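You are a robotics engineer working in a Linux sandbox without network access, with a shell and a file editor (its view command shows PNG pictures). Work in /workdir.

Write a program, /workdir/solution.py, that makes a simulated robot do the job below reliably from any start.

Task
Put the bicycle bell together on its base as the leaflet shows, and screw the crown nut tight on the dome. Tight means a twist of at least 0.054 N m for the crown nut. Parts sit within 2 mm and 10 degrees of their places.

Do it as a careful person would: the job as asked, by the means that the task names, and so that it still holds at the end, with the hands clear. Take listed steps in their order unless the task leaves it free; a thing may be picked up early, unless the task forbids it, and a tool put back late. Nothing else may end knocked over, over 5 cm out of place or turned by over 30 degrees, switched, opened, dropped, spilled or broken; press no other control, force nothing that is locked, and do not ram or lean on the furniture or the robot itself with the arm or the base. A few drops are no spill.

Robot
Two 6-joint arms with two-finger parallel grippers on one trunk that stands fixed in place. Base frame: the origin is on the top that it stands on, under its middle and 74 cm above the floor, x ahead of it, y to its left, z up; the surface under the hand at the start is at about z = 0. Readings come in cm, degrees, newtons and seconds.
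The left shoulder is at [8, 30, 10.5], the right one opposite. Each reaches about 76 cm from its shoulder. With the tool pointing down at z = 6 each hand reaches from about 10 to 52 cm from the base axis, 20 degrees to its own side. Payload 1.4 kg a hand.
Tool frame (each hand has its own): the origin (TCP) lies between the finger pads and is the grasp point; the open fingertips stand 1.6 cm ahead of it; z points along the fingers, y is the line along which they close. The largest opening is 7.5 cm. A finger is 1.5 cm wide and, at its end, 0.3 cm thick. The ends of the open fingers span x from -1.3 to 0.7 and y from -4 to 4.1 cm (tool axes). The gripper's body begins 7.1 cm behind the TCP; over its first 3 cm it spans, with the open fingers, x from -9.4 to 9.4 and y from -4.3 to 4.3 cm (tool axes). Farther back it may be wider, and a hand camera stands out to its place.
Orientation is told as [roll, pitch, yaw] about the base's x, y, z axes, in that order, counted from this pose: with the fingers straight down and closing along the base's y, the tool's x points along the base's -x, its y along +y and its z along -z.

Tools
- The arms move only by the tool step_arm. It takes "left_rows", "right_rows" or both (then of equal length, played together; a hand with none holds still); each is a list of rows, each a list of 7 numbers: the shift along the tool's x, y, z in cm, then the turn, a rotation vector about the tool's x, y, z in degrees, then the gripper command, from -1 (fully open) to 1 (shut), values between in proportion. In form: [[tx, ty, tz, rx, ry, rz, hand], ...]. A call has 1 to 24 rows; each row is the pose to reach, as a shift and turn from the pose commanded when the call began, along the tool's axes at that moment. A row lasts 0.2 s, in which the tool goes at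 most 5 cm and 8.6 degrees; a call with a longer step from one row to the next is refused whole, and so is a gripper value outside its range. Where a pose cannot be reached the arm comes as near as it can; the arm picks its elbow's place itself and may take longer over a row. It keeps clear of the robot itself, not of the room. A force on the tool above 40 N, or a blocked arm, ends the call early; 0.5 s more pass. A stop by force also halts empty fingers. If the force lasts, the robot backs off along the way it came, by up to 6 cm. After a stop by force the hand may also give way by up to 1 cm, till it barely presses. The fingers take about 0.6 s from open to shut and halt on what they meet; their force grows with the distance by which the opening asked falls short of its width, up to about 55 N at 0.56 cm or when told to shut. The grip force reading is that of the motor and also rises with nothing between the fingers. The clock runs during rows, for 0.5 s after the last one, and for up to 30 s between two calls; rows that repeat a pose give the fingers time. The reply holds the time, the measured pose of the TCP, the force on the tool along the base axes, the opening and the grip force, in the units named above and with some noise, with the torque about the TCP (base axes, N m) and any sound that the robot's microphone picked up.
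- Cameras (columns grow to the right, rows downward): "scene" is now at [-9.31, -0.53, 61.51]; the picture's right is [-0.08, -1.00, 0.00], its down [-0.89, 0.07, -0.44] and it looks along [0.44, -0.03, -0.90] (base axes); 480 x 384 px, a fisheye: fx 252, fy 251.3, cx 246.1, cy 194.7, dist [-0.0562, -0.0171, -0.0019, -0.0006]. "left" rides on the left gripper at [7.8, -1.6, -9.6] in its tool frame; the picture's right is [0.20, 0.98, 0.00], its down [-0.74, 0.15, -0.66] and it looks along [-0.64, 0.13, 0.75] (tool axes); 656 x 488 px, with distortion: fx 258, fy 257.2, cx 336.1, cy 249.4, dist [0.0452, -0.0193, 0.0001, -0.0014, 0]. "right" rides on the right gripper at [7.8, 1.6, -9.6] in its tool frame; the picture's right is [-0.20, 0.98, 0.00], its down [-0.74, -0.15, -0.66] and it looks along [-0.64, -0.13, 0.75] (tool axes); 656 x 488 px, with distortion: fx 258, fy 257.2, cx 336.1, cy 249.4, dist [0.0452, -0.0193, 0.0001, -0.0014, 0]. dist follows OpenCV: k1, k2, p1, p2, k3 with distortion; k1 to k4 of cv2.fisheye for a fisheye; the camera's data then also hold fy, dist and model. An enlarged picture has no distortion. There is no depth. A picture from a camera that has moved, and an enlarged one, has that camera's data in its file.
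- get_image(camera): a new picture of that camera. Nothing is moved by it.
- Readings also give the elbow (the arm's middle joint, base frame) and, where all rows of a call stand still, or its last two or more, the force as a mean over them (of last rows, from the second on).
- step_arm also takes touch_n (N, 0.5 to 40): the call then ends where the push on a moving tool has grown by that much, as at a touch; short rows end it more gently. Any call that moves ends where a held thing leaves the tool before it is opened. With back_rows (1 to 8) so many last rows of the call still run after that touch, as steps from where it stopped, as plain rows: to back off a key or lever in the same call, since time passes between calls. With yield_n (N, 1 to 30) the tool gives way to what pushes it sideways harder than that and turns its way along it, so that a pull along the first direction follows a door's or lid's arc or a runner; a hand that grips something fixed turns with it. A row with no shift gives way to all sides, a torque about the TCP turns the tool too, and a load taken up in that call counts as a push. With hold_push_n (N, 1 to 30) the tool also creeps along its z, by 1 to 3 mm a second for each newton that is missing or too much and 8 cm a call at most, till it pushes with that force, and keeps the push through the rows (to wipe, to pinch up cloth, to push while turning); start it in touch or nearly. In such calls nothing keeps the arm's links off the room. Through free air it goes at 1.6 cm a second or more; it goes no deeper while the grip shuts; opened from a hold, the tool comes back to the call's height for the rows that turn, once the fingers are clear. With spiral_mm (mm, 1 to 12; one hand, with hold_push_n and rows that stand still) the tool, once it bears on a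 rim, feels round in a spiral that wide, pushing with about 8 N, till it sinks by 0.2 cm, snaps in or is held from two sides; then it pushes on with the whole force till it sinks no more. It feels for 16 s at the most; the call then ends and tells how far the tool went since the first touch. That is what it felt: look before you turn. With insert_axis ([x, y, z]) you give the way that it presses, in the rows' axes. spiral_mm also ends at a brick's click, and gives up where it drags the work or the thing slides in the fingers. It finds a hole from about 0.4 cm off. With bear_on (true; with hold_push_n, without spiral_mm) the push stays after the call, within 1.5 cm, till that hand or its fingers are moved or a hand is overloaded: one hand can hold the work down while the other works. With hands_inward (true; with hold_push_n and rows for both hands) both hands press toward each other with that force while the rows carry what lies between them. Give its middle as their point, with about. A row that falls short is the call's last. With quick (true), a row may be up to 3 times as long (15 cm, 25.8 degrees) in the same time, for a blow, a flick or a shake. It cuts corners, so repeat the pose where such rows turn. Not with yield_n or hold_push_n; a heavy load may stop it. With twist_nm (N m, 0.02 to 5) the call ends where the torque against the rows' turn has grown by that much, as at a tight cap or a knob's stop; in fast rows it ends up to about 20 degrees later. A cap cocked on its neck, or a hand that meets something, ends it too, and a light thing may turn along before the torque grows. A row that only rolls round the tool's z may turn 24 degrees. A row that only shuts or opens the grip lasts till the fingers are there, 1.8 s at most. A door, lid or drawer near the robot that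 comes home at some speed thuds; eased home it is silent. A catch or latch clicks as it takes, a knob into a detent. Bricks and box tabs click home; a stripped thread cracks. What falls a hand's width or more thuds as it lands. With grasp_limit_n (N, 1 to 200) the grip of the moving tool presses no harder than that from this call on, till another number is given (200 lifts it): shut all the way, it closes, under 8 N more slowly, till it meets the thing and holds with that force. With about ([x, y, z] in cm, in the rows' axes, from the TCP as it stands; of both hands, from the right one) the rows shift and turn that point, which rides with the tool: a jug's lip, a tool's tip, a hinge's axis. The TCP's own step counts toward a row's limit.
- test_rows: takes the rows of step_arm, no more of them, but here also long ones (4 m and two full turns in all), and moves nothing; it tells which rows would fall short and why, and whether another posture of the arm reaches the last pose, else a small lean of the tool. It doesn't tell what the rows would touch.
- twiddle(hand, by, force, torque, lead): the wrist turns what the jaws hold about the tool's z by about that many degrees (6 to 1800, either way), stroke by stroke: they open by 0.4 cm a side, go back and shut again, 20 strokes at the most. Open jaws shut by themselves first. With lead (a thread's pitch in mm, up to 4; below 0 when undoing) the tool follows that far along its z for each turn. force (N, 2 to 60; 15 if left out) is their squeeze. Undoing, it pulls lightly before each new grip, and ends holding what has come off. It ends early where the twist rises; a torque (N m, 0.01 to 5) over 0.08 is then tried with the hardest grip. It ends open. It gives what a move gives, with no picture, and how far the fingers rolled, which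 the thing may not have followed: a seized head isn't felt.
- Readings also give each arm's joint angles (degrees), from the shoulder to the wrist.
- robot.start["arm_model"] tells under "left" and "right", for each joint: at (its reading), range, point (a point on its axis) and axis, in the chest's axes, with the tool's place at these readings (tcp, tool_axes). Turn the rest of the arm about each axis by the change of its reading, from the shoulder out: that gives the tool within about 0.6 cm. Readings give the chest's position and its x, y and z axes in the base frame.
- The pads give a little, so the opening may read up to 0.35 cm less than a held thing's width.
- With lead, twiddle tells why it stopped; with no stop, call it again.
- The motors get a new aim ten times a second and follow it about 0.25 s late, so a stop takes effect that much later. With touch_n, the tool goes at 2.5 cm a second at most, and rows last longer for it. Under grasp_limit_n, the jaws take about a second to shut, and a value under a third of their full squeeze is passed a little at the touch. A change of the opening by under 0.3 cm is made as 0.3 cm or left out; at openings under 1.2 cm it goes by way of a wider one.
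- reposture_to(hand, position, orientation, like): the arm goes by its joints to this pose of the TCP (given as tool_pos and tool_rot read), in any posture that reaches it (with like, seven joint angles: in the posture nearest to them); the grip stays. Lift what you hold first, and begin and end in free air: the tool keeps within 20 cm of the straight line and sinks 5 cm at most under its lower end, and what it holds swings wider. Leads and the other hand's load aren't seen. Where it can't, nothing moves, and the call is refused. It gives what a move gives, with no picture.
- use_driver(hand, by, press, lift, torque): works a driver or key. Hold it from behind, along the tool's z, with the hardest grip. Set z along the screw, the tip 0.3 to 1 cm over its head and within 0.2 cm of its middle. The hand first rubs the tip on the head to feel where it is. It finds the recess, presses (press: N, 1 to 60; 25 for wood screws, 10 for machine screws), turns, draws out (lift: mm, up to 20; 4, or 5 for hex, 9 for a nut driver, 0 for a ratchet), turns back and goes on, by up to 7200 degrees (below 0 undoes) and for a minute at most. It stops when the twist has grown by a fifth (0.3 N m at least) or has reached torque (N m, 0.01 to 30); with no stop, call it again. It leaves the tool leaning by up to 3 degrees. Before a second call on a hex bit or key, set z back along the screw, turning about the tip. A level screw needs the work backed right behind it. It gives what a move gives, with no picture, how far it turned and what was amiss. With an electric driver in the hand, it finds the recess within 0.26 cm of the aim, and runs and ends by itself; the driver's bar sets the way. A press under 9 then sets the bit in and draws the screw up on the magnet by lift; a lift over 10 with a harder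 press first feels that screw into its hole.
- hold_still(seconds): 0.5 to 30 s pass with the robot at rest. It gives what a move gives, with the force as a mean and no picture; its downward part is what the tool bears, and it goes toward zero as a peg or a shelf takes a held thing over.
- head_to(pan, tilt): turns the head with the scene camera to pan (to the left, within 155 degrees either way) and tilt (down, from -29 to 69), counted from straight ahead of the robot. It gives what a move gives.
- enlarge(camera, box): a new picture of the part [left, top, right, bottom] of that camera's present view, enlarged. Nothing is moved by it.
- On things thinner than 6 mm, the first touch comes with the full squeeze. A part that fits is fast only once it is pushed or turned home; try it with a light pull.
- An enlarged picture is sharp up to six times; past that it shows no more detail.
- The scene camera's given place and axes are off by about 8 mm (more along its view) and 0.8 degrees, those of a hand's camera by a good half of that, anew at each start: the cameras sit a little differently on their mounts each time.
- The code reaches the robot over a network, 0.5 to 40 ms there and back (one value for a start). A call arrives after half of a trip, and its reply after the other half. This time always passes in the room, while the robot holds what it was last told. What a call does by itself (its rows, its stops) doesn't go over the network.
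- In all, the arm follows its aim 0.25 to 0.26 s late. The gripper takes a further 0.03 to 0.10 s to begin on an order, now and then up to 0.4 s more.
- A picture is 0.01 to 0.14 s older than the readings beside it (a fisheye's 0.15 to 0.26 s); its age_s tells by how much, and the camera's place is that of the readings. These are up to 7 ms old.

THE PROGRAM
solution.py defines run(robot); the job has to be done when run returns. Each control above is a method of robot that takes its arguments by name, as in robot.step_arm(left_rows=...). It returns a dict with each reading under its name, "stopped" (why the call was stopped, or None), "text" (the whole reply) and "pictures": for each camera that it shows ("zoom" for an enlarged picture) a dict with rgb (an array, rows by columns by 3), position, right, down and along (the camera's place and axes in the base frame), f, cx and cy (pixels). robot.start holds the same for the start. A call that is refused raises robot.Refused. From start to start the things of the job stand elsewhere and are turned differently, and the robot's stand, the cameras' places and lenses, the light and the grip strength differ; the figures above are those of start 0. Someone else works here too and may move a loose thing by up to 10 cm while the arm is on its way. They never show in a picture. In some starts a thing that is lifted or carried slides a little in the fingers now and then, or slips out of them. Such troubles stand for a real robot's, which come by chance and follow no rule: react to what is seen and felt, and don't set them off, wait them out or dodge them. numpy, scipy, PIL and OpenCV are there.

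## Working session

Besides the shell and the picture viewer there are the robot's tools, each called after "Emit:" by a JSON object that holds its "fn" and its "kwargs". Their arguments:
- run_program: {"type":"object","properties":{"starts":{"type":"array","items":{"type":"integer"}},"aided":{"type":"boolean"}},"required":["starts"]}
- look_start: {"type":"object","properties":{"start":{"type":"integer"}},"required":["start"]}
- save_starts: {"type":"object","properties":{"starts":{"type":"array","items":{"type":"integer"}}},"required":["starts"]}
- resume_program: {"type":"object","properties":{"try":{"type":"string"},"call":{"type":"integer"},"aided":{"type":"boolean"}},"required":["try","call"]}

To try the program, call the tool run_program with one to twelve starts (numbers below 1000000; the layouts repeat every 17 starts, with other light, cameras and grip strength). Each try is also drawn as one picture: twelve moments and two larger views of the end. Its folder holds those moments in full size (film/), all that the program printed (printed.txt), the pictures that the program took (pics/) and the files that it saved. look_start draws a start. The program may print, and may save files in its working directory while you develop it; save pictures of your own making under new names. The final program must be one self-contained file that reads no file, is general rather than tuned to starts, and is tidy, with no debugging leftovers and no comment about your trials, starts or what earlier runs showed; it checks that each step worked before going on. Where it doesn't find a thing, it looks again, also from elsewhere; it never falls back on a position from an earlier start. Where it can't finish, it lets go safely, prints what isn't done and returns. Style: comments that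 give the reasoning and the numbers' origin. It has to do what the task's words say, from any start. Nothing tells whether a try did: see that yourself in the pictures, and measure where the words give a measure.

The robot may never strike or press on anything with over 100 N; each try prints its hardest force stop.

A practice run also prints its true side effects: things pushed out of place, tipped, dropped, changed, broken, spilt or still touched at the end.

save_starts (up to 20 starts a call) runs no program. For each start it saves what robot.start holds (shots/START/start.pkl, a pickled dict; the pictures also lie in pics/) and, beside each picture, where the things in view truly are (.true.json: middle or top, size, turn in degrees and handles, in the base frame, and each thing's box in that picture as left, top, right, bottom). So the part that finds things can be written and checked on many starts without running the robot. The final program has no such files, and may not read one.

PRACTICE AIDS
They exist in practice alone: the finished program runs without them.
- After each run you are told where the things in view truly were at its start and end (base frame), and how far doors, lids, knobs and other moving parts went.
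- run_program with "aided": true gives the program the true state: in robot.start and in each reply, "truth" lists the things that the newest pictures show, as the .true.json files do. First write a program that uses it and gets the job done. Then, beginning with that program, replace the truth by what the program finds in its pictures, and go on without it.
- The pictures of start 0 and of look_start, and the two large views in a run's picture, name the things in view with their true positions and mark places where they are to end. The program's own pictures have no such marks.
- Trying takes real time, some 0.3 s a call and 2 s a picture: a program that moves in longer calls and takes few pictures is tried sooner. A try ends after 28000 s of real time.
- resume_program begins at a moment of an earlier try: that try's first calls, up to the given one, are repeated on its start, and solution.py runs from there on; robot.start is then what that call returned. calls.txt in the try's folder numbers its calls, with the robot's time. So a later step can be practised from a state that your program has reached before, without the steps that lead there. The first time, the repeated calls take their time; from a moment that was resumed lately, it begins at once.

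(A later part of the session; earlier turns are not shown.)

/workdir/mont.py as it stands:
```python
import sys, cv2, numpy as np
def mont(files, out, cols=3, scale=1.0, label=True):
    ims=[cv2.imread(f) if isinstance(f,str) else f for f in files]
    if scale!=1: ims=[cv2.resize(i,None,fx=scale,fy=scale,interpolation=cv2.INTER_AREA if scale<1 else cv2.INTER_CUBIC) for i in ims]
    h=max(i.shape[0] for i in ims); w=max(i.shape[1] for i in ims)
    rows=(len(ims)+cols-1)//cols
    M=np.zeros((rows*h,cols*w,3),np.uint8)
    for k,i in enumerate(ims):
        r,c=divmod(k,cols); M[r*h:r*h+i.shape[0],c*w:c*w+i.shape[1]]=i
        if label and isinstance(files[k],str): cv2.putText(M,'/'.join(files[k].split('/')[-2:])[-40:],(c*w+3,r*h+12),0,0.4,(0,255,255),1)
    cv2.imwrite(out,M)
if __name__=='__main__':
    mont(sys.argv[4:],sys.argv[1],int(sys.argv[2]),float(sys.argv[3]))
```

```bash
cd /workdir; head -16 runs/033_start254/log.txt | cut -c1-170; grep -n "rotor" runs/033_start254/log.txt | cut -c1-170 | head -40; cat src/35_find.py
```

```text
#1 t0 c2 find base  sup 0.74 n 266 [ 0.29  0.04  0.5   0.07 -0.56 -0.16]
#2 t0 c2 board 0.8212985129647133 sup 0.77 n 1004 [-0.02  0.    0.06 -0.23  0.13 -0.08]
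origin 0.9187447590659917 [1.17 0.09 0.13]
#3 t0 c3 leaflet  sup 1.00 n 375 [-3.7   2.67  0.27  0.03  0.37 28.81]
#4 t8 c3 check base  sup 0.71 n 265 [-0.08  0.   -0.    0.   -0.   -0.02]
#5 t8 c5 scan thumb lever 1.21 sup 0.76 n 238 [ 6.4  13.52 -5.34 -0.79 -0.73 -0.43]
#6 t8 c8 scan double gear 1.55 sup 0.75 n 173 [-1.06 13.55 -5.58  0.44 -2.58  6.76]
#7 t8 c9 scan keeper link 1.36 sup 0.94 n 99 [-1.12  8.55 -5.31  7.56 -1.77 -0.24]
#8 t8 c16 scan rotor arm 0.19 sup 0.41 n 114 [  5.53 -24.56  -5.85 -51.02 136.2  -68.57]
#9 t8 c17 scan first striker ring 2.09 sup 0.91 n 103 [ -6.21  -8.52  -5.36  -6.42 -13.14  20.52]
#10 t8 c19 scan second striker ring 2.07 sup 0.91 n 104 [ -6.23 -13.53  -5.36  -9.44  -8.88  31.4 ]
#11 t8 c20 scan bell dome 0.70 sup 0.62 n 227 [  4.41 -22.64  -4.95 178.56  19.32  -1.23]
#12 t8 c21 scan crown nut 1.71 sup 0.88 n 88 [  8.84 -11.56  -6.15  -0.22   2.73  -4.11]
#13 t8 c26 scan lever spring 1.31 sup 0.91 n 132 [-2.04 -9.58 -6.12 -1.3   5.54 96.39]
#14 t32 c26 fingers left sup 0.86 n 330 [-0.54  0.08  0.26  0.1  -0.34  0.14]
#15 t34 c26 base left sup 0.78 n 346 [-0.18 -0.56  0.15 -0.43 -1.25 -2.31]
9:#8 t8 c16 scan rotor arm 0.19 sup 0.41 n 114 [  5.53 -24.56  -5.85 -51.02 136.2  -68.57]
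29:#25 t67 c36 scan rotor arm 0.16 sup 0.00 n 0 [-10.62  28.92  -7.09   0.     0.    30.25]
86:#58 t140 c54 scan rotor arm 0.11 sup 0.00 n 0 [-10.62  28.92  -7.09   0.     0.    30.25]
141:#89 t213 c73 scan rotor arm 0.13 sup 0.00 n 0 [-10.76  28.57  -7.06   0.     0.    40.25]
208:#130 t300 c97 scan rotor arm 0.17 sup 0.00 n 0 [-10.76  28.57  -7.06   0.     0.    40.25]
268:#165 t384 c118 scan rotor arm 0.14 sup 0.00 n 0 [-10.76  28.57  -7.06   0.     0.    40.25]
275:#168 t411 c148 inspect rotor arm -0.03 t180 sup 0.14 n 283 [  -0.03   -1.44    1.57 -119.53 -134.58    0.  ]
277:#170 t432 c163 inspect rotor arm 0.13 t36 sup 0.52 n 204 [ -0.83   0.97  -0.75   2.6   39.04 -75.25]
279:#172 t456 c178 inspect rotor arm 0.22 t126 sup 0.54 n 208 [  -0.43   -0.1     0.92 -126.22   -3.34    1.7 ]
281:#174 t474 c195 inspect rotor arm 0.16 t27 sup 0.50 n 178 [ -0.34  -0.93  -0.84  28.76 -15.4  120.31]
283:#176 t502 c208 inspect rotor arm 0.43 t15 sup 0.62 n 202 [ -4.92   1.27   0.44 -12.41   8.34  -0.9 ]
285:#178 t518 c228 inspect rotor arm 0.23 t169 sup 0.79 n 134 [ -0.65   0.28   1.71 169.72  -1.71  -4.29]
287:#180 t547 c239 inspect rotor arm 0.40 t21 sup 0.62 n 244 [ -3.54   0.56   1.07   8.54 -21.74  89.85]
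289:#182 t562 c254 inspect rotor arm 0.00 t2 sup 0.35 n 369 [ -0.3   -1.24   0.51  -0.84   2.35 119.06]
291:#184 t586 c264 inspect rotor arm -0.02 t155 sup 0.29 n 297 [  -0.18   -2.04    2.52  -66.93 -141.01   13.72]
318:#186 t609 c279 inspect rotor arm 0.13 t8 sup 0.84 n 61 [0.75 2.13 1.3  8.16 1.3  4.65]
320:#188 t630 c294 inspect rotor arm 0.12 t90 sup 0.47 n 264 [ -0.05   4.02   2.59 -76.11 -57.31  57.35]
348:TROUBLE rotor arm the rotor arm isn't to be found
350:#201 t783 c362 scan rotor arm 0.14 sup 0.00 n 0 [-10.76  28.5   -7.06   0.     0.    40.25]
357:#204 t815 c395 inspect rotor arm 0.04 t0 sup 0.39 n 364 [ -0.79  -1.45  -0.09  -0.    -0.01 146.51]
359:#206 t837 c413 inspect rotor arm 0.11 t155 sup 0.53 n 267 [ -0.56  -0.66   2.01  59.77 143.66  -7.39]
361:#208 t864 c430 inspect rotor arm 0.07 t90 sup 0.47 n 269 [ -0.65  -0.82   1.19 -87.48  24.89 -24.88]
363:#210 t885 c444 inspect rotor arm 0.07 t150 sup 0.69 n 285 [  -1.63   -0.02    2.11 -112.71 -117.64   38.91]
365:#212 t902 c455 inspect rotor arm 0.12 t154 sup 0.66 n 118 [  -3.09    3.5     1.8  -114.8  -117.97   34.05]
368:#214 t922 c470 inspect rotor arm 0.34 t40 sup 0.60 n 267 [ -0.55  -0.87   1.02 -11.78  38.84 -32.75]
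370:#216 t945 c482 inspect rotor arm 0.09 t125 sup 1.00 n 40 [  1.03   0.06   1.62 -95.17 125.9  -81.63]
374:#218 t966 c492 inspect rotor arm 0.07 t93 sup 0.70 n 68 [ -0.53  -1.11   2.04 -62.84 -69.35  24.32]
417:TROUBLE rotor arm the rotor arm isn't to be found


# ----------------------------------------------------------------------------------------------
# Finding a part in a picture: colour says where to look, edges say what lies there and how.
# ----------------------------------------------------------------------------------------------

FOUND = 0.45  # in close-ups, a part that is there scores 0.65 and more, and other things below 0.3


def colour_cast(picture, board):
    """What light and camera add to the colours, judged by the board's."""
    grid = np.array(list(product(np.linspace(-1, 1, 21), repeat=2))) * BOARD_HALF
    pixels = picture.pixels(apply(board, at_height(grid, BOARD_TOP)))
    tones = np.log(picture.read(pixels) + 8.0)
    casts = tones[:, ::2] - tones[:, 1:2] - WOOD
    casts = casts[picture.inside(pixels) & (norm(casts, axis=1) < 0.17)]
    return np.median(casts, 0) if len(casts) > 20 else np.zeros(2)


def tinted(picture, colour, girth):
    """The picture shrunk until `girth` cm make 8 pixels, as 1 where it has that colour; and how far it was shrunk."""
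    middle = picture.ground(np.array([picture.width, picture.height]) / 2, 1.0)
    shrink = max(1.0, girth * picture.f[0] / apply(inv(picture.camera), middle)[2] / 8)
    tones = np.log(cv2.resize(picture.rgb, None, fx=1 / shrink, fy=1 / shrink, interpolation=cv2.INTER_AREA) + 8.0)
    # A median follows the step between table and board, and passes over what is as small as the thing sought.
    light = tones.mean(2) - cv2.medianBlur(np.uint8(40 * tones.mean(2)), 19) / 40
    tints = np.dstack([tones[..., ::2] - tones[..., 1:2] - picture.cast, light])
    return ((tints > colour[0]) & (tints < colour[1])).all(2).astype(np.float32), shrink


def silhouette(picture, solid):
    corners = apply(inv(picture.camera), solid.triangles)
    facing = (np.cross(corners[:, 1], corners[:, 2]) * corners[:, 0]).sum(1) < 0
    corners = picture.project(corners[facing & (corners[..., 2].min(1) > 1)])
    corners = corners[(corners.max(1) > 0).all(1) & (corners.min(1) < (picture.width, picture.height)).all(1)]
    mask = np.zeros(picture.rgb.shape[:2], np.float32)
    for triangle in corners.astype(np.int32):
        cv2.fillConvexPoly(mask, triangle, 1)
    return cv2.dilate(mask, np.ones((7, 7), np.uint8))


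def patches(picture, colour, girth, screens=None):
    """Where patches of that colour and about that many cm across stand out: (clearness, pixel), the clearest first."""
    mask, shrink = tinted(picture, colour, girth)
    if screens is not None:
        mask *= 1 - cv2.resize(silhouette(picture, screens), mask.shape[::-1], interpolation=cv2.INTER_AREA)
    near, far = (cv2.GaussianBlur(mask, (0, 0), blur, borderType=cv2.BORDER_REPLICATE) for blur in (2.5, 6.0))
    score = near - 1.3 * far
    rows, columns = np.nonzero((score >= maximum_filter(score, 9)) & (score > 0.04))
    # A patch that goes on further than any part does is likely a line, such as the shadow of an edge.
    around = np.zeros((29, 29), np.uint8)
    score -= 0.4 * cv2.dilate(near, cv2.circle(around, (14, 14), 14, 1))
    return sorted(zip(score[rows, columns], (np.c_[columns, rows] + 0.5) * shrink), key=lambda patch: -patch[0])


def judge(picture, part, fit, screens):
    """Scores a fit by the edges that it explains, less those it doesn't, and by the part's colour.

    A part that is there scores 0.6 to 1.5. Parts mostly lie upright, which settles close calls.
    """
    dots = apply(fit.T, part.dots[::3])
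    pixels = picture.pixels(dots)
    pixels = pixels[picture.inside(pixels) & in_sight(picture.camera, dots, screens)]
    mask, shrink = tinted(picture, part.colour, part.girth)
    colour = picture.read((pixels + 0.5) / shrink - 0.5, mask).mean() if len(pixels) else 0.0
    # Asked for that many points, visible_edges gives one every 2 pixels.
    length = 2 * len(visible_edges(picture, part.solid, fit.T, screens, 10000)[0])
    length *= apply(inv(picture.camera), dots[0])[2] / picture.f[0] / part.size
    # Edges shorter than twice the part's size, as of a part that is mostly hidden, are borne out by chance too often.
    evidence = np.sqrt(length) * min(1.0, length / 2)
    fit.score = (fit.support - (0.35 if tilt_of(fit.T) < 30 else 0.4)) * evidence * min(1.0, 0.1 + 2.5 * colour)
    return fit


def identify(picture, part, point, radius, screens):
    """How the part may lie, if it rests within `radius` of a point on the floor. The likeliest fit comes first."""
    fits = []
    for rest in part.rests:
        fits += search([picture], part.solid, shifted(part.lying(rest), point), flat(radius), (0.6, 0.6, 0.6, 5, 5, 10),
                       screens, tries=2 if fits else 4, rough=True)
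    return sorted((judge(picture, part, fit, screens) for fit in fits), key=lambda fit: -fit.score)


def tumbled(picture, part, point, radius, screens):
    """The same for a part that may be turned any way at all, as after a fall: its patch of colour says which to try."""
    mask, shrink = tinted(picture, part.colour, 0.7 * part.girth)
    eye, height, spots = picture.camera[:3, 3], point[2] + part.size / 4, np.argwhere(mask)[:, ::-1]
    spots = picture.ground((spots + 0.5) * shrink, height)
    middles = (picture.ground(pixel, height) for _, pixel in patches(picture, part.colour, part.girth, screens))
    middle = next((middle for middle in middles if norm((middle - point)[:2]) < radius + part.size / 2), None)
    if middle is None:
        return []
    for _ in range(3):
        middle = np.r_[spots[norm(spots - middle, axis=1) < 0.7 * part.size], [middle]].mean(0)
    spins = pose(middle, turn_between(UP, eye - middle)) @ np.array([level(0, 0, 0, yaw) for yaw in range(0, 360, 10)])
    poses, overlaps = [], []
    for side in part.sides:
        T = pose(turn=turn_between(side, UP))
        shadow = thinned(apply(T, part.dots) * (1, 1, 0), part.girth / 10)
        poses += list(spins @ shifted(T, -np.r_[shadow.mean(0)[:2], apply(T, part.middle)[2]]))
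        pixels = picture.pixels((shadow - shadow.mean(0)) @ spins[:, :3, :3].swapaxes(1, 2) + middle)
        overlaps += list((picture.read((pixels + 0.5) / shrink - 0.5, mask) - 0.35).sum(1))
    ranked, fits, doubt = np.array(poses)[np.argsort(overlaps)[::-1]], [], (0.6, 0.6, 0.6, 10, 10, 10)
    # Shadows add to a dark part's patch, so poses that overlap it less well have their chance, too.
    for guesses in (ranked[:12], ranked[12:50], ranked[50:200]):
        for fit in search([picture], part.solid, guesses, flat(0.25 * part.size), doubt, screens, rough=True):
            depths = [shifted(fit.T, unit(eye - middle) * nearer) for nearer in (0, 0.8, -0.8, 1.6, -1.6)]
            fits.append(search([picture], part.solid, depths, flat(0.5), doubt, screens, tries=2)[0])
    return sorted((judge(picture, part, fit, screens) for fit in fits), key=lambda fit: -fit.score)


def lean_of(part, T):
    """The turn, in the room's axes, that would lay the part on the nearest of its resting faces."""
    ups = np.concatenate([part.spins[:, :3, :3] @ rest for rest in part.rests]) @ T[:3, :3].T
    return turn_between(ups[ups[:, 2].argmax()], UP)


def ribs_show(picture, T):
    """From 0.2 to 1, how plainly the spring's turns show. A shadow along an edge has its shape and colour, but no ribs."""
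    facing = bearing(apply(inv(T), picture.camera[:3, 3])[1:] - (0, COIL_RADIUS))
    lines = [[(x * COIL_PITCH, *across) for x in np.arange(-4, 4, 1 / 6)]
             for across in circle(COIL_RADIUS, (0, COIL_RADIUS), 3, (facing - 30, facing + 30))]
    power = np.abs(np.fft.rfft(picture.read(picture.pixels(apply(T, lines))).mean(-1))) ** 2
    note("ribs", power[:, 7:10].sum() / (power[:, 3:].sum() + 1e-6))
    # Eight turns were sampled. Mere grain has up to 1/4 of its power near their frequency; ribs have over 1/2.
    return np.clip(4 * power[:, 7:10].sum() / (power[:, 3:].sum() + 1e-6) - 1, 0.2, 1)


def holes_show(picture, part, T, screens):
    """From 0.4 to 1.6, how well the holes are where pose T has them. Little else tells gear and nut from upside down."""
    fit = refine([picture], part.solid.markings(), T, (0.01,) * 6, screens, reaches=(3,))
    return 0.4 + 1.2 * fit.support if fit.count else 1.0


def polish(picture, part, fit, screens, room):
    """Finds out, in a close-up, whether the part lies flat or leans on something, such as the board's edge."""
    middle, eye = apply(fit.T, part.middle), picture.camera[:3, 3]
    flat_down = swung(fit.T, middle, lean_of(part, fit.T))
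    depths = [shifted(flat_down, unit(eye - middle) * nearer) for nearer in (0, 0.7, -0.7)]
    best = search([picture], part.solid, depths, flat(0.5), (0.6, 0.6, 0.6, 0.1, 0.1, 8), screens, tries=3)[0]
    leanings = room.leanings(part, room.grounded(part, flat_down, eye))
    if best.support < 0.7 or len(leanings) > 1:
        turns = np.concatenate([circle(8 * k, n=6 * k) for k in (1, 2, 3, 4)])
        guesses = [swung(T, apply(T, part.middle), (*turn, yaw))
                   for T, turn, yaw in product(depths[:2], turns, (0,) if part.round else (-7, 0, 7))]

        def merit(fit):
            # Three more degrees of freedom gain about 0.03 by chance. A lean that nothing known explains counts less.
            odd = norm(leanings + lean_of(part, fit.T), axis=1).min()
            return fit.merit - min(0.03 + 0.004 * odd, 0.1) * (fit is not best)
        leaning = search([picture], part.solid, guesses, flat(0.7), (0.6, 0.6, 0.6, 10, 10, 10), screens, tries=15)
        best = max([best, fit, *leaning], key=merit)
    judge(picture, part, best, screens)
    best.score *= ribs_show(picture, best.T) if part.colour is BLACK else holes_show(picture, part, best.T, screens)
    return best


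def mark_rim(picture, board):
    """Notes where the board's rim runs in the picture. It would bear out any straight edge, so those along it don't count."""
    picture.rim, rim = None, np.zeros_like(picture.rgb)
    T = refine([picture], RIM, board, (0.2, 0.2, 0.05, 0.1, 0.1, 0.3), reaches=(20, 8)).T
    _, _, points, across = visible_edges(picture, RIM, T, count=10000)
    for pixel, normal in zip(picture.pixels(apply(T, points)).round().astype(int), across):
        cv2.circle(rim, pixel.tolist(), 5, normal.tolist(), -1)
    picture.rim = rim


def scrutinise(picture, part, point, radius, screens, room):
    """The likeliest fit of the part in a close-up, within `radius` of a point on the floor."""
    mark_rim(picture, room.board)
    fits = identify(picture, part, point, radius, screens)
    fits = [polish(picture, part, fit, screens, room) for fit in fits[:4] if fit.score > fits[0].score - 0.5]
    if max(fit.score for fit in fits) < 0.7:
        fits += [polish(picture, part, fit, screens, room) for fit in tumbled(picture, part, point, radius, screens)[:2]
                 if fit.score > 0.2]
    best = max(fits, key=lambda fit: fit.score)
    if part.round and not part.two_faced and best.score > 0.2:
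        # Upside down it has nearly the same outline.
        over = polish(picture, part, Fit(turned(best.T, part.middle, (180, 0, 0))), screens, room)
        other, best = sorted((best, over), key=lambda fit: fit.score)
        if tilt_of(best.T) > 45 and other.score > 0.8 * best.score:
            best.score = min(best.score, FOUND + 0.05)  # which asks for a look from another side
    return best
```

```bash
cd /workdir; grep -h "scan rotor\|inspect rotor" runs/032_start237/log.txt runs/030_start220/log.txt | cut -c1-150; ls runs/033_start254/pics | sed -n 1,50p | tr '\n' ' '; r=runs/033_start254/pics; python3 mont.py v.png 3 0.9 $r/000_scene.png $r/013_zoom.png $r/014_zoom.png $r/015_zoom.png runs/032_start237/pics/014_zoom.png runs/030_start220/pics/014_zoom.png
```

```text
#9 t8 c15 scan rotor arm 0.86 sup 0.76 n 100 [-15.99  -7.57  -7.03  -4.91  -8.17  90.45]
#182 t436 c154 inspect rotor arm 1.29 t0 sup 0.91 n 369 [-0.09 -0.22  0.16  0.02  0.08 90.34]
#8 t8 c17 scan rotor arm 0.88 sup 0.76 n 103 [-15.97  -7.61  -7.02  -8.04  -6.01  90.52]
000_left.json 000_left.png 000_right.json 000_right.png 000_scene.json 000_scene.png 002_scene.json 002_scene.png 003_zoom.json 003_zoom.png 004_zoom.json 004_zoom.png 005_zoom.json 005_zoom.png 006_zoom.json 006_zoom.png 011_zoom.json 011_zoom.png 012_zoom.json 012_zoom.png 013_zoom.json 013_zoom.png 014_zoom.json 014_zoom.png 016_zoom.json 016_zoom.png 017_zoom.json 017_zoom.png 018_zoom.json 018_zoom.png 019_zoom.json 019_zoom.png 020_zoom.json 020_zoom.png 021_zoom.json 021_zoom.png 024_zoom.json 024_zoom.png 027_zoom.json 027_zoom.png 028_zoom.json 028_zoom.png 032_zoom.json 032_zoom.png 033_zoom.json 033_zoom.png 036_zoom.json 036_zoom.png 037_zoom.json 037_zoom.png [ WARN:0@0.023] global loadsave.cpp:275 findDecoder imread_('runs/033_start254/pics/015_zoom.png'):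 can't open/read file: check file path/integrity
Traceback (most recent call last):
  File "/workdir/mont.py", line 13, in <module>
    mont(sys.argv[4:],sys.argv[1],int(sys.argv[2]),float(sys.argv[3]))
    ~~~~^^^^^^^^^^^^^^^^^^^^^^^^^^^^^^^^^^^^^^^^^^^^^^^^^^^^^^^^^^^^^^
  File "/workdir/mont.py", line 4, in mont
    if scale!=1: ims=[cv2.resize(i,None,fx=scale,fy=scale,interpolation=cv2.INTER_AREA if scale<1 else cv2.INTER_CUBIC) for i in ims]
                      ~~~~~~~~~~^^^^^^^^^^^^^^^^^^^^^^^^^^^^^^^^^^^^^^^^^^^^^^^^^^^^^^^^^^^^^^^^^^^^^^^^^^^^^^^^^^^^^^^
cv2.error: OpenCV(4.12.0) /io/opencv/modules/imgproc/src/resize.cpp:4208: error: (-215:Assertion failed) !ssize.empty() in function 'resize'
```

View /workdir/v.png

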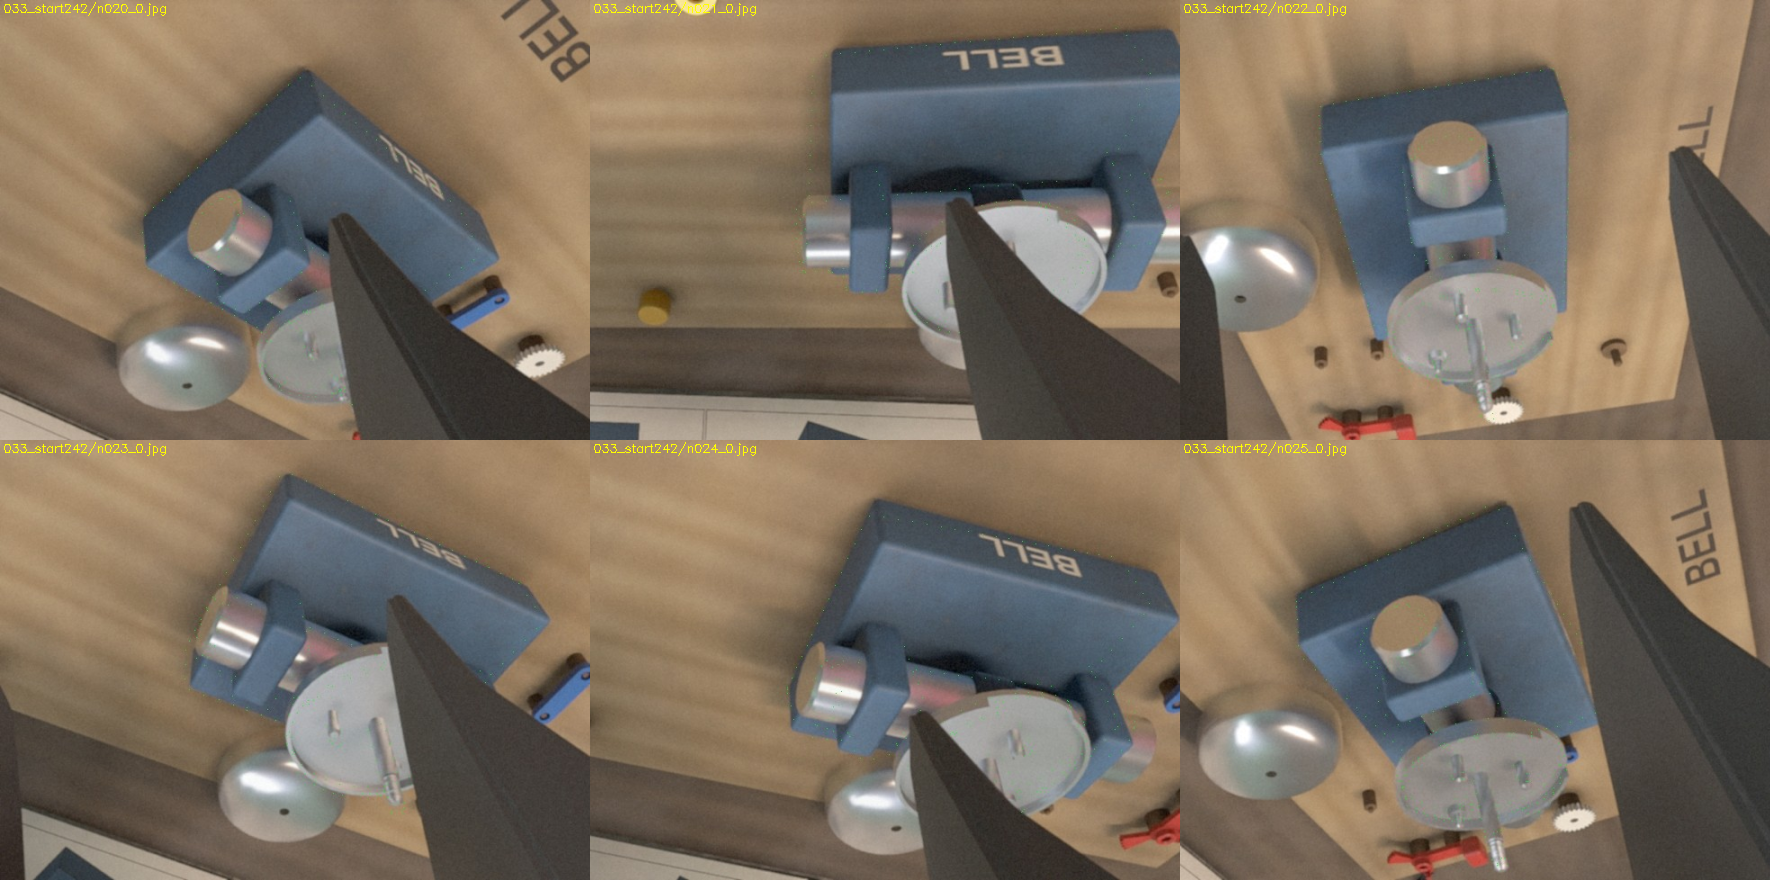

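```bash
cd /workdir; r=runs/033_start254/pics; python3 mont.py v.png 3 0.9 $r/002_scene.png $r/013_zoom.png $r/014_zoom.png $r/007_zoom.png runs/032_start237/n009_0.jpg runs/030_start220/n008_0.jpg 2>&1 | tail -1 || true; python3 mont.py v.png 3 0.9 $r/002_scene.png $r/013_zoom.png $r/014_zoom.png $r/006_zoom.png runs/032_start237/n009_0.jpg runs/030_start220/n008_0.jpg; cat src/25_parts.py
```

```text
# Colours, as bounds on log(red / green), log(blue / green) and the log of the brightness over that of
# the surroundings. The board's wood has these values; the table's are about (0.2, -0.2).
WOOD = (0.235, -0.36)
RED, BLUE = [(0.55, -9, -9), (9, 9, 9)], [(-9, 0.08, -9), (-0.06, 9, 9)]
BRASS, CREAM = [(-0.1, -9, -9), (0.55, -0.48, 9)], [(-0.08, -0.27, 0.15), (0.2, 0.08, 9)]
BLACK, GREY = [(-0.15, -0.3, -9), (0.24, 0.2, -0.2)], [(-0.2, -0.13, -9), (0.14, 0.3, 0.05)]
CHROME = [(-9, -0.15, -0.2), (0.11, 9, 9)]
TAKE_PLAY, RELEASE_PLAY = 0.7, 0.4  # how much wider than a part the fingers are before and after holding it
CARRY_FORCE, FULL_FORCE = 20, 55  # N: a third of the full squeeze is ample for parts of a few grams


class Part:
    """A part, the ways it can lie, and the ways to hold it and to put it in.

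    spins: how many turns about its z leave it looking the same; two_faced: so does turning it over.
    holds: (point between the pads, line along which they close, width, rolls of the hand) in the part's frame.
    depths: how far the fingertips may pass that point, the best one first.
    holes: where its holes lie. rise: how far above its seat it meets the pins' tops.
    drop: how far above its seat it is let go, so that the fingertips stay off what lies below.
    roll: by how many degrees it may be rolled about its x and still go onto its pins.
    """

    def __init__(self, name, solid, colour, spins, holds, depths, holes, rise, drop, two_faced=False, roll=0.0):
        self.name, self.solid, self.colour, self.rise, self.drop, self.roll = name, solid, colour, rise, drop, roll
        self.middle, self.size, self.round, self.two_faced = solid.middle(), solid.size(), spins > 2, two_faced
        self.holes = at_height(np.array(holes, float), 0.0)
        self.spins = np.array([level(0, 0, 0, 360.0 * k / spins) for k in range(spins)])
        self.dots = solid.dots(0.1 if self.size < 5 else 0.25)
        self.girth = 0.85 * np.sqrt(np.ptp(self.dots, axis=0)[:2].prod())
        grips = []
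        for rank, (point, line, width, rolls) in enumerate(holds):
            frame = pose(point, turn_between(Y, line))
            for roll, depth, pitch in product(rolls, depths, range(-180, 180, 5)):
                # The flat end of a finger has its middle 0.06 from the TCP.
                grip = frame @ hand_pose((0, 0, 0), 0, pitch, roll) @ pose((-0.06, 0, depth - TIP))
                if hand_gap(apply(inv(grip), self.dots), width + 0.4, width + TAKE_PLAY, 7.0).min() > 0:
                    grips.append((grip, width, 0.1 * rank + 0.02 * abs(roll) + 2.0 * (depths[0] - depth)))
        self.grips, self.widths, self.flaws = map(np.array, zip(*grips))
        # It can rest on those faces of its hull that its centre lies over.
        planes = ConvexHull(np.unique(solid.triangles.reshape(-1, 3), axis=0) - self.dots.mean(0)).equations
        planes = planes[np.argsort(-planes[:, 3])]
        stable = np.array([(planes[:, :3] @ (-p[3] * p[:3]) + planes[:, 3]).max() < 1e-4 for p in planes])
        self.rests = self.unlike([UP, *-planes[stable, :3]], 25)
        self.sides = self.unlike([rotmat((*turn, 0)) @ UP for tilt in range(0, 181, 15) for turn in circle(tilt, n=72)], 14)

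    def unlike(self, directions, apart):
        """Of directions in the part's frame, those that differ by over so many degrees from all before them."""
        kept = []
        for direction in directions:
            alike = self.spins[:, None, :3, :3] @ direction
            if (direction[2] > -0.1 or not self.two_faced) and (not kept or angle_between(alike, kept).min() > apart):
                kept.append(unit(direction))
        return kept

    def lying(self, up, yaws=None):
        """Its poses with that direction of its own up, its middle over the origin and its lowest point at z = 0."""
        T = pose(turn=turn_between(up, UP)) @ pose(-self.middle)
        if yaws is None:
            period = 360.0 / len(self.spins) if abs(up[2]) > 0.99 else 360.0
            yaws = np.arange(0, period, min(10.0, period / 3))
        return np.array([level(0, 0, -apply(T, self.dots)[:, 2].min(), yaw) @ T for yaw in yaws])

    def like(self, T, other):
        """The pose that looks the same as T and is turned the least from the other one."""
        if self.round:
            return T @ level(0, 0, 0, yaw_of(inv(T) @ other))
        options = T @ self.spins
        return options[np.einsum("nij,ij->n", options[:, :3, :3], other[:3, :3]).argmax()]


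def kit():
    """The parts in the leaflet's order."""
    centre, square, rolls = [(0, 0)], [0], (0, 6, -6, 11, -11)
    pad = [((-2.645, 0, z), way * line, width, square) for z, line, width in ((0.5, Y, 1.4), (0.7, -X, 0.91))
           for way in (1, -1)]
    # These are for a lever that has fallen on its side or its back.
    fallen = [(point, way * line, width, square) for way in (1, -1)
              for point, line, width in (((-2.645, 0, 0.5), UP, 1.0), ((-1.3, 0, 0.05), Y, 0.81))]
    coil = [((x, 0, 0.3), Y, 0.58, rolls) for x in (0, 0.3, -0.3, 0.6, -0.6, 0.9, -0.9)]
    return [
        Part("thumb lever", lever_solid(), RED, 1, pad + fallen, (0.38, 0.2), centre, PIN_TOP, 0.08),
        Part("lever spring", spring_solid(), BLACK, 2, coil + [((0, 0, 0.1), -X, 3.22, square)], (0.18, 0.12),
             [(-SPRING_EYE, 0), (SPRING_EYE, 0)], HOOK_TOP - 0.255, 0.08, roll=16.0),
        Part("double gear", gear_solid(), CREAM, 26, [((0, 0, 0.45), Y, 1.8, square)], (0.2, 0.12), centre, PIN_TOP, 0.12),
        Part("keeper link", link_solid(), BLUE, 2,
             [((0, y, 0.16), -X, 2.88, square) for y in (0, 0.22, -0.22)]
             + [((x, 0, 0.16), Y, 0.77, square) for x in (0.9, -0.9)], (0.2, 0.12),
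             [(-LINK_EYE, 0), (LINK_EYE, 0)], PIN_TOP - 0.6, 0.12, two_faced=True),
        Part("rotor arm", rotor_solid(), GREY, 2, [((0, 0, 1.15), Y, 1.11, square), ((0, 0, 1.15), -X, 4.31, square)],
             (0.3, 0.15), centre, POST_TOP, 0.2),
        *[Part(name, ring_solid(), BRASS, 24, [((0, 0, 0.18), Y, 1.3, square)], (0.22, 0.12), centre, 0.6, 0.15,
               two_faced=True) for name in ("first striker ring", "second striker ring")],
        Part("bell dome", dome_solid(), CHROME, 24, [((0, 0, 0.55), Y, 5.8, square)], (0.38, 0.25), centre, 0.9, 0.1),
        Part("crown nut", nut_solid(), BRASS, 24, [((0, 0, 0.55), Y, 1.42, square)], (0.38, 0.25), centre,
             POST_TOP - NUT_SEAT, THREAD_TOP - NUT_SEAT),
    ]
```

View /workdir/v.png

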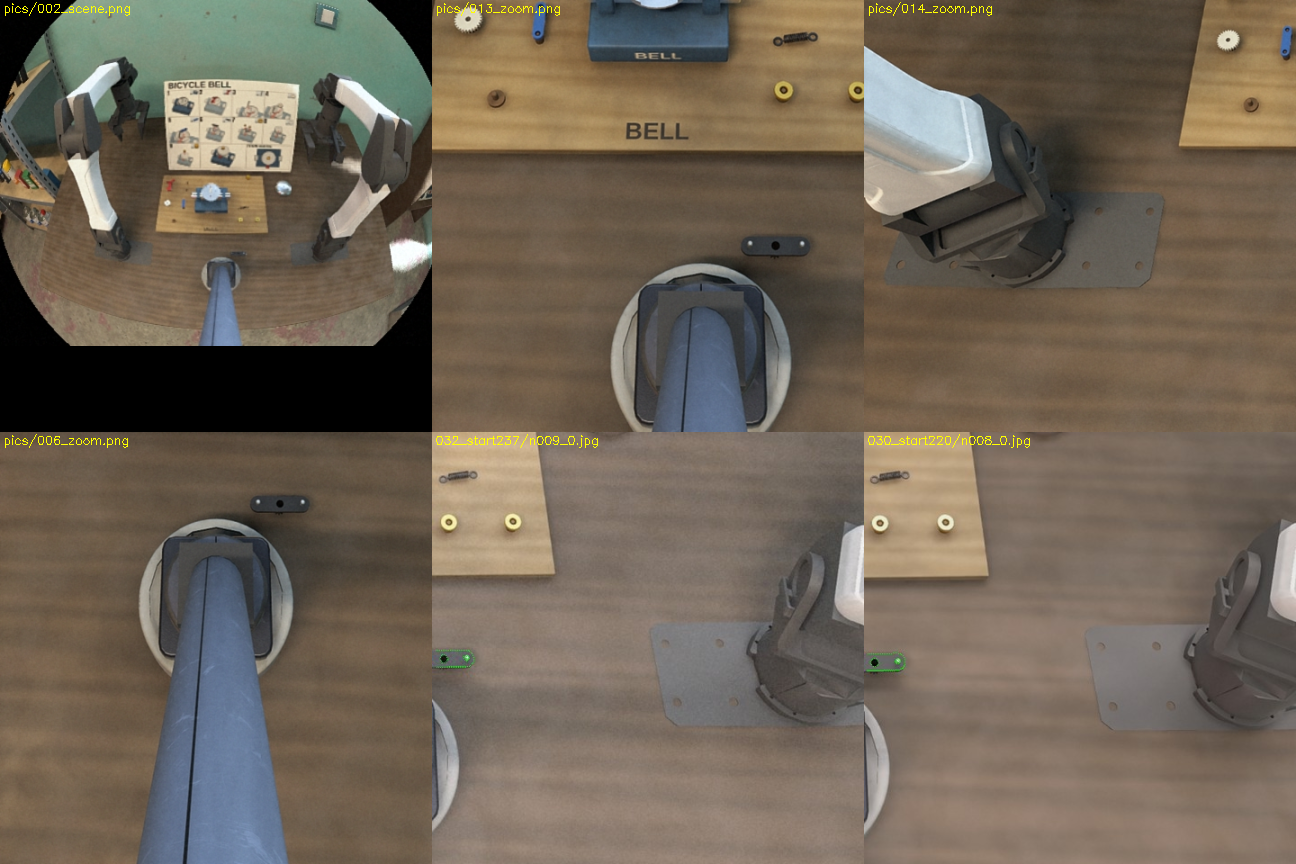

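```bash
cd /workdir; grep -n "MAST" src/*.py; cat src/20_shapes.py | sed -n 1,130p; cat src/50_room.py
```

```text
src/20_shapes.py:125:MAST = lathe([(4.97, 0), (4.97, 4.5)], n=32) + (block((-3.3, -3.3, 4.5), (3.3, 3.3, 6.3)) + lathe([(3.2, 6.3), (3.2, 10.5)])
src/50_room.py:56:        self.clouds = {"mast": MAST.dots(1.0)}
src/58_place.py:199:        fit = search([picture], MAST, [np.eye(4)], flat(4), (2, 2, 0.7, 0.01, 0.01, 0.01))[0] if picture else Fit(None)


# ----------------------------------------------------------------------------------------------
# The bell. Sizes were measured from close-ups of the parts. The base's frame has its origin where
# the post meets the cup's floor, x away from the lever's gap and z up; a part's frame has its origin
# on its underside.
# ----------------------------------------------------------------------------------------------

LEVER_PIN, GEAR_PIN, SPRING_PIN = np.array([(-1.3, 0.0), (0.3, -1.38), (1.3, 1.4)])
LEVER_HOOK = np.array([0.1, 1.0])  # the lever's own pin for the spring, from its hub
SPRING_EYE, LINK_EYE, RING_PIN, ROTOR_DECK = 1.266, 1.0565, 1.6, 1.3  # holes and pins from their part's middle
COIL_RADIUS, COIL_PITCH = 0.288, 0.143
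PIN_TOP, HOOK_TOP, SHOULDER, POST_TOP = 0.94, 0.75, 2.35, 3.3
DOME_SEAT, NUT_SEAT, THREAD_TOP = 0.5, 2.62, 3.11  # heights of undersides; the last is the nut's where it meets the thread
BOARD_TOP, TABLE_TOP = -6.2, -7.1
BOARD_HALF, PLINTH = np.array([10.0, 16.5]), np.array([3.8, 4.8, -3.6])  # the plinth's half sizes and its top
PEGS = [(-6.2, -8.5, 0.4, 0.8), (-6.2, -13.5, 0.4, 0.8), (-2.05, 8.5, 0.25, 0.8), (0.05, 8.5, 0.25, 0.8),
        (-1.0, 13.5, 0.35, 0.6), (6.5, 13.5, 0.35, 0.8), (4.7, 13.5, 0.3, 0.8), (4.3, 8.0, 0.25, 1.1),
        (6.9, 8.0, 0.25, 1.1), (-6.2, 11.0, 0.45, 1.1)]  # x, y, radius, height

# Sections of a finger: z in the tool's axes, x of its slanting back, and how far its inner and outer
# faces lie outside half the opening. Its front is straight, at x = FRONT.
FINGER = np.array([(-6.7, -9.4, 0.4, 3.0), (-5.0, -9.4, 0.3, 3.0), (-4.1, -6.3, 0.25, 2.2), (-3.0, -4.65, 0.2, 1.53),
                   (-1.1, -2.97, 0.074, 0.761), (1.45, -0.76, 0.0, 0.318), (1.6, -0.44, 0.0, 0.263)])
FRONT, TIP = 0.57, 1.6


def base_solid():
    arc = (-148.0, 158.0)  # the rim leaves a gap for the lever
    section = ((2.575, -0.2), (2.575, 0.35), (2.7, 0.35), (2.7, -0.2))
    solid = loft(np.stack([at_height(circle(r, n=42, span=arc), z) for r, z in section], 1))
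    solid += prism(np.r_[circle(2.575, n=42, span=arc), circle(2.7, n=8, span=(arc[1], arc[0] + 360))], -0.2, 0)
    solid += lathe([(0.25, 0), (0.25, SHOULDER)], n=20) + pin((0, 0), 0.195, SHOULDER, POST_TOP, 0.095)
    solid += pin(LEVER_PIN, 0.18, 0, PIN_TOP, 0.07) + pin(GEAR_PIN, 0.18, 0, PIN_TOP, 0.07)
    solid += lathe([(0.3, 0), (0.3, 0.255)], SPRING_PIN, 20) + pin(SPRING_PIN, 0.125, 0.255, HOOK_TOP, 0.055)
    solid += rounded_box((*-PLINTH[:2], BOARD_TOP), PLINTH, 0.2)
    for y in (-3.6, 3.6):
        solid += rounded_box((-1.4, y - 0.6, -4.0), (1.4, y + 0.6, -0.6), 0.2)
    bar = lathe([(0.99, -5.6), (1.11, -5.48), (1.11, 5.48), (0.99, 5.6)], n=32)
    return solid + bar.at(pose((0, 0, -2.0), (90, 0, 0)))


def lever_solid():
    t = 0.256
    solid = block((-2.3, -0.404, 0), (-0.1, 0.404, t)) + marking(circle(0.195), 0, -1)
    solid += rounded_box((-3.1, -0.7, 0), (-2.19, 0.7, 1.0), 0.2) + lathe([(0.556, 0), (0.556, t + 0.001)])
    solid += lathe([(0.195, t), (0.397, t), (0.397, 0.563), (0.195, 0.563)], hollow=True)
    solid += prism(capsule(0, norm(LEVER_HOOK), 0.303), 0, t).at(level(0, 0, 0, bearing(LEVER_HOOK)))
    solid += pin(LEVER_HOOK, 0.125, t, HOOK_TOP, 0.055)
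    return solid + prism(np.r_[[(0, 0)], cog(5, 1.58, 1.7, 0.15, 0.06, -57.3, 7.6)[1:-1]], 0, t)


def spring_solid():
    solid = lathe([(COIL_RADIUS, -0.811), (COIL_RADIUS, 0.811)], n=16).at(pose((0, 0, COIL_RADIUS), (0, 90, 0)))
    for x in (-SPRING_EYE, SPRING_EYE):
        solid += lathe([(0.186, 0), (0.344, 0), (0.344, 0.087), (0.186, 0.087)], (x, 0), hollow=True)
    return solid


def gear_solid():
    wheel = prism(cog(26, 0.843, 0.963, 0.13, 0.06), 0.28, 0.6) + marking(circle(0.195), 0.6)
    return wheel + lathe([(0.45, 0), (0.45, 0.28)]).mute() + marking(circle(0.195), 0, -1)


def link_solid():
    solid = prism(capsule(-LINK_EYE, LINK_EYE, 0.384), 0, 0.325)
    for x in (-LINK_EYE, LINK_EYE):
        solid += marking(circle(0.198, (x, 0)), 0.325) + marking(circle(0.198, (x, 0)), 0, -1)
    return solid


def rotor_solid():
    solid = prism(capsule(-RING_PIN, RING_PIN, 0.548), 0.995, ROTOR_DECK) + marking(circle(0.267), ROTOR_DECK)
    for x in (-RING_PIN, RING_PIN):
        solid += pin((x, 0), 0.165, ROTOR_DECK, 1.896, 0.074)
    return solid + lathe([(0.5, 0), (0.5, 0.995)]).mute() + marking(circle(0.267), 0, -1)


def ring_solid():
    profile = [(0.296, 0), (0.61, 0), (0.652, 0.042), (0.652, 0.315), (0.61, 0.357), (0.296, 0.357),
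               (0.243, 0.304), (0.243, 0.053)]
    return lathe(profile, n=32, hollow=True)


def dome_solid():
    slope = np.radians(np.linspace(0, 86, 12))
    cap = zip(2.912 * np.cos(slope) ** 0.604, 0.88 + 1.257 * np.sin(slope) ** 1.03)
    return lathe([(2.912, 0), *cap], n=40) + marking(circle(0.221), 2.139)


def nut_solid():
    return lathe([(0.654, 0), (0.694, 0.04), (0.694, 0.937), (0.632, 1.0)], n=32) + marking(circle(0.235), 0, -1)


def board_solid():
    """The board in the base's frame, with the pegs on which the kit's parts are laid out."""
    solid = block((*-BOARD_HALF, TABLE_TOP), (*BOARD_HALF, BOARD_TOP))
    for x, y, radius, top in PEGS:
        solid += lathe([(radius, BOARD_TOP), (radius, BOARD_TOP + top)], (x, y), 10).mute()
    return solid


def fingers(width, reach=-3.0):
    """Both fingers in the tool's axes. Only edges that come nearer the tips than `reach` are known closely."""
    solids = []
    for side in (1, -1):
        rings = [(np.array([(FRONT, width / 2 + inner, z), (FRONT, width / 2 + outer, z), (back, width / 2 + outer, z),
                            (back, width / 2 + inner, z)]) * (1, side, 1))[::side] for z, back, inner, outer in FINGER]
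        finger = loft(rings, crease=100.0)
        known = finger.ends[:, :, 2].max(1) > reach
        solids.append(Solid(finger.triangles, finger.ends[known], finger.normals[known], finger.sharp[known]))
    return solids[0] + solids[1]


BASE, BOARD = base_solid(), board_solid()
# As a screen the board counts 0.1 cm smaller, so that it doesn't hide the edges of what touches it.
SLAB = block((*(0.1 - BOARD_HALF), TABLE_TOP), (*(BOARD_HALF - 0.1), BOARD_TOP - 0.1))
# Its rim is made of short pieces, as an edge that ends behind a camera isn't looked for.
CORNERS = BOARD_HALF * [(1, 1), (-1, 1), (-1, -1), (1, -1)]
RIM = prism(np.concatenate([np.linspace(a, b, 16, endpoint=False) for a, b in zip(CORNERS, np.roll(CORNERS, -1, 0))]),
            TABLE_TOP, BOARD_TOP)
# The leaflet is an A3 sheet that leans back by 30 degrees; its frame has its origin below its lower edge.
LEAFLET = block((0, -21, -0.1), (30, 21, 0)).at(pose((0, 0, 0.4), (0, -60, 0)))
# The head's mast stands on the origin: a drum, a square block, a neck, and a pole that leans back.
MAST = lathe([(4.97, 0), (4.97, 4.5)], n=32) + (block((-3.3, -3.3, 4.5), (3.3, 3.3, 6.3)) + lathe([(3.2, 6.3), (3.2, 10.5)])
                                                + tube(10.5 * UP, np.array([-7.0, 0, 30]), 1.8)).mute()
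# Boxes around the gripper's body and around the camera on its stalk, in the tool's axes, as the other hand sees them.
BODY = np.array([[(-9.4, -4.4, -15.0), (1.0, 4.4, -6.0)], [(1.0, -3.8, -12.8), (10.5, 3.8, -8.9)]])
PALM = block((-9.4, -4.4, -12.0), BODY[0, 1])  # as much of the body as its own camera sees
ARM_RADIUS = 5.0


# ----------------------------------------------------------------------------------------------
# What stands in the way, and how far a hand keeps from it.
# ----------------------------------------------------------------------------------------------


def outside(*beyond):
    """The distance from a convex body, given how far a point lies beyond each of its faces."""
    beyond = np.stack(beyond)
    return np.sqrt((np.maximum(beyond, 0) ** 2).sum(0)) + np.minimum(beyond.max(0), 0)


def box_gap(points, low, high):
    return outside(*np.moveaxis(np.maximum(low - points, points - high), -1, 0))


def hand_gap(points, narrow, wide, slot=3.0):
    """The distance of points, in the tool's axes, from a hand whose fingers move between two openings.

    Only what comes no deeper than `slot` between the fingers counts as clear of them.
    """
    x, y, z = np.moveaxis(points, -1, 0)
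    back, inner, outer = (np.interp(z, FINGER[:, 0], FINGER[:, k]) for k in (1, 2, 3))
    # The fingers' ends are said to reach x = 0.7; the factors allow for the slant of the back and outer faces.
    finger = outside(z - TIP, FINGER[0, 0] - z, x - 0.7, 0.75 * (back - x), 0.95 * (np.abs(y) - wide / 2 - outer),
                     np.minimum(narrow / 2 + inner - np.abs(y), z - TIP + slot))
    return np.minimum(finger, np.minimum(*(box_gap(points, *box) for box in BODY.astype(points.dtype))))


def hand_corners(tools, wide):
    """The corners of the fingers and of the gripper's body, for each pose."""
    ends = np.array([(x, y * side, z) for z, back, _, y in FINGER[[1, -3, -2, -1]] for x in (back, FRONT) for side in (1, -1)])
    ends = ends + np.broadcast_to(wide, len(tools))[:, None, None] * np.sign(ends) * (0, 0.5, 0)
    body = np.broadcast_to([corner for box in BODY for corner in product(*box.T)], (len(tools), 16, 3))
    corners = np.concatenate([ends, body], 1)
    # What lies far from the fingertips is less closely known, and counts as 0.5 cm lower.
    return corners @ tools[:, :3, :3].swapaxes(1, 2) + tools[:, None, :3, 3] - 0.5 * (corners[..., 2:] < -3) * UP


def in_axes_of(poses, points):
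    return ((points - poses[:, None, :3, 3]) @ poses[:, :3, :3]).astype(np.float32)


def link_gaps(arm, angles, points):
    """How far the forearm and wrist keep from the points, for each set of joint angles."""
    joints = arm.chain.forward(angles)[1]
    spots = np.concatenate([joints[:, 2:5], (joints[:, 2:3] + joints[:, 3:4]) / 2], 1)
    return cKDTree(thinned(points, 1.5)).query(spots)[0].min(1) - ARM_RADIUS


class Room:
    """The things around the hands, each as a cloud of points."""

    def __init__(self):
        self.clouds = {"mast": MAST.dots(1.0)}
        self.board = self.bell = None

    def floor(self, points, inset=0.0):
        """The height of the board or the table under each point."""
        on_board = (np.abs(apply(inv(self.board), points)[..., :2]) < BOARD_HALF - inset).all(-1)
        return np.where(on_board, BOARD_TOP - TABLE_TOP, 0.0)

    def bearer(self, points, inset=0.0):
        """The same, with the board's pegs and the base's plinth."""
        heights, on_board = self.floor(points, inset), apply(inv(self.board), points)[..., :2]
        for x, y, radius, top in PEGS:
            heights += top * (norm(on_board - (x, y), axis=-1) < radius - inset / 6)
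        on_plinth = (np.abs(apply(inv(self.bell), points)[..., :2]) < PLINTH[:2] - inset).all(-1)
        return np.where(on_plinth, PLINTH[2] - TABLE_TOP, heights)

    def grounded(self, part, T, eye):
        """The pose, slid along the line of sight to the nearest place where something bears the part.

        One picture tells little about distance. Things count as 0.3 cm smaller than they are, so that a
        part which lies against them isn't taken to lie on them.
        """
        shifts = np.outer(np.arange(-2.0, 2.0, 0.04), unit(apply(T, part.middle) - eye))
        points = apply(T, part.dots[::2]) + shifts[:, None]
        free = (points[..., 2] - self.bearer(points, 0.3)).min(1)
        borne = shifts[(free >= 0) & (free < 0.04)]
        return shifted(T, borne[norm(borne, axis=1).argmin()]) if len(borne) else T

    def leanings(self, part, T):
        """The turns from pose T that let the part's centre sink the lowest, there or 0.6 cm to any side; and none."""
        centre = apply(T, part.dots.mean(0))
        turns = np.array([(*turn, 0) for lean in range(4, 37, 3) for turn in circle(lean)] + [(0, 0, 0)])
        dots = (apply(T, thinned(part.dots, 0.25)) - centre) @ Rotation.from_rotvec(-turns, degrees=True).as_matrix()
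        found = [turns[-1]]
        for shift in np.r_[[(0, 0)], circle(0.3, n=6), circle(0.6, n=6)]:
            heights = (self.bearer(dots + centre + np.r_[shift, 0]) - dots[..., 2]).max(1)
            if norm(turns[heights.argmin()] - found, axis=1).min() > 6:
                found.append(turns[heights.argmin()])
        return found

    def cloud(self, without=None):
        return np.concatenate([points for name, points in self.clouds.items() if name != without])

    def headroom(self, tools, wide):
        """How far the hand's lowest corner is above the floor, for each pose."""
        corners = hand_corners(tools, wide)
        return (corners[..., 2] - self.floor(corners)).min(1)

    def gaps(self, tools, narrow, wide, without=None):
        """For poses that lie close together, how far the fingers keep from all things; the body keeps 0.5 cm more."""
        tips = tools[:, :3, 3] + TIP * tools[:, :3, 2]
        points = self.cloud(without)
        points = points[points[:, 2] > tips[:, 2].min() - 1.0]
        far = norm(points - tips.mean(0), axis=1)
        points = np.concatenate([points[far < 4.5], thinned(points[far < 24], 0.8)])
        narrow, wide = (np.broadcast_to(w, len(tools))[:, None].astype(np.float32) for w in (narrow, wide))
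        gaps = []
        for k in range(0, len(tools), 50):
            seen = in_axes_of(tools[k:k + 50], points)
            gap = hand_gap(seen, narrow[k:k + 50], wide[k:k + 50]) - np.clip(-0.25 * (seen[..., 2] + 3), 0, 0.5)
            gaps.append(gap.min(1, initial=9.0))
        return np.concatenate(gaps)

    def clearance(self, arm, angles, load=None):
        """The least distance of hand, load and arm from all things, for each set of joint angles."""
        tools = arm.poses_at(angles)
        gaps = np.minimum(self.headroom(tools, arm.width), link_gaps(arm, angles, self.cloud()))
        points = thinned(self.cloud(load and load.part.name), 0.5)
        for k, tool in enumerate(tools):
            seen = apply(inv(tool), points[norm(points - tool[:3, 3], axis=1) < 23])
            gaps[k] = hand_gap(seen, arm.width, max(arm.width, arm.opening)).min(initial=gaps[k])
            if load:
                dots = load.part.dots
                gaps[k] = box_gap(apply(inv(load.held), seen), dots.min(0), dots.max(0)).min(initial=gaps[k])
        return gaps

    def path_gap(self, arm, corners, load=None):
        """By how much straight lines in joint angles keep further from all things than the 1.2 cm they should."""
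        angles = np.concatenate([np.linspace(a, b, int(np.abs(b - a).max() / 1.5) + 3)
                                 for a, b in zip(corners, corners[1:])])
        gaps = self.clearance(arm, angles, load)
        # Where the path begins or ends close to something, it only has to come no closer.
        way = np.r_[0, np.cumsum(norm(np.diff(arm.poses_at(angles)[:, :3, 3], axis=0), axis=1))]
        wanted = np.minimum(1.2, np.minimum(gaps[0] - 0.15 + 0.2 * way, gaps[-1] - 0.15 + 0.2 * (way[-1] - way)))
        return (gaps - wanted).min()
```

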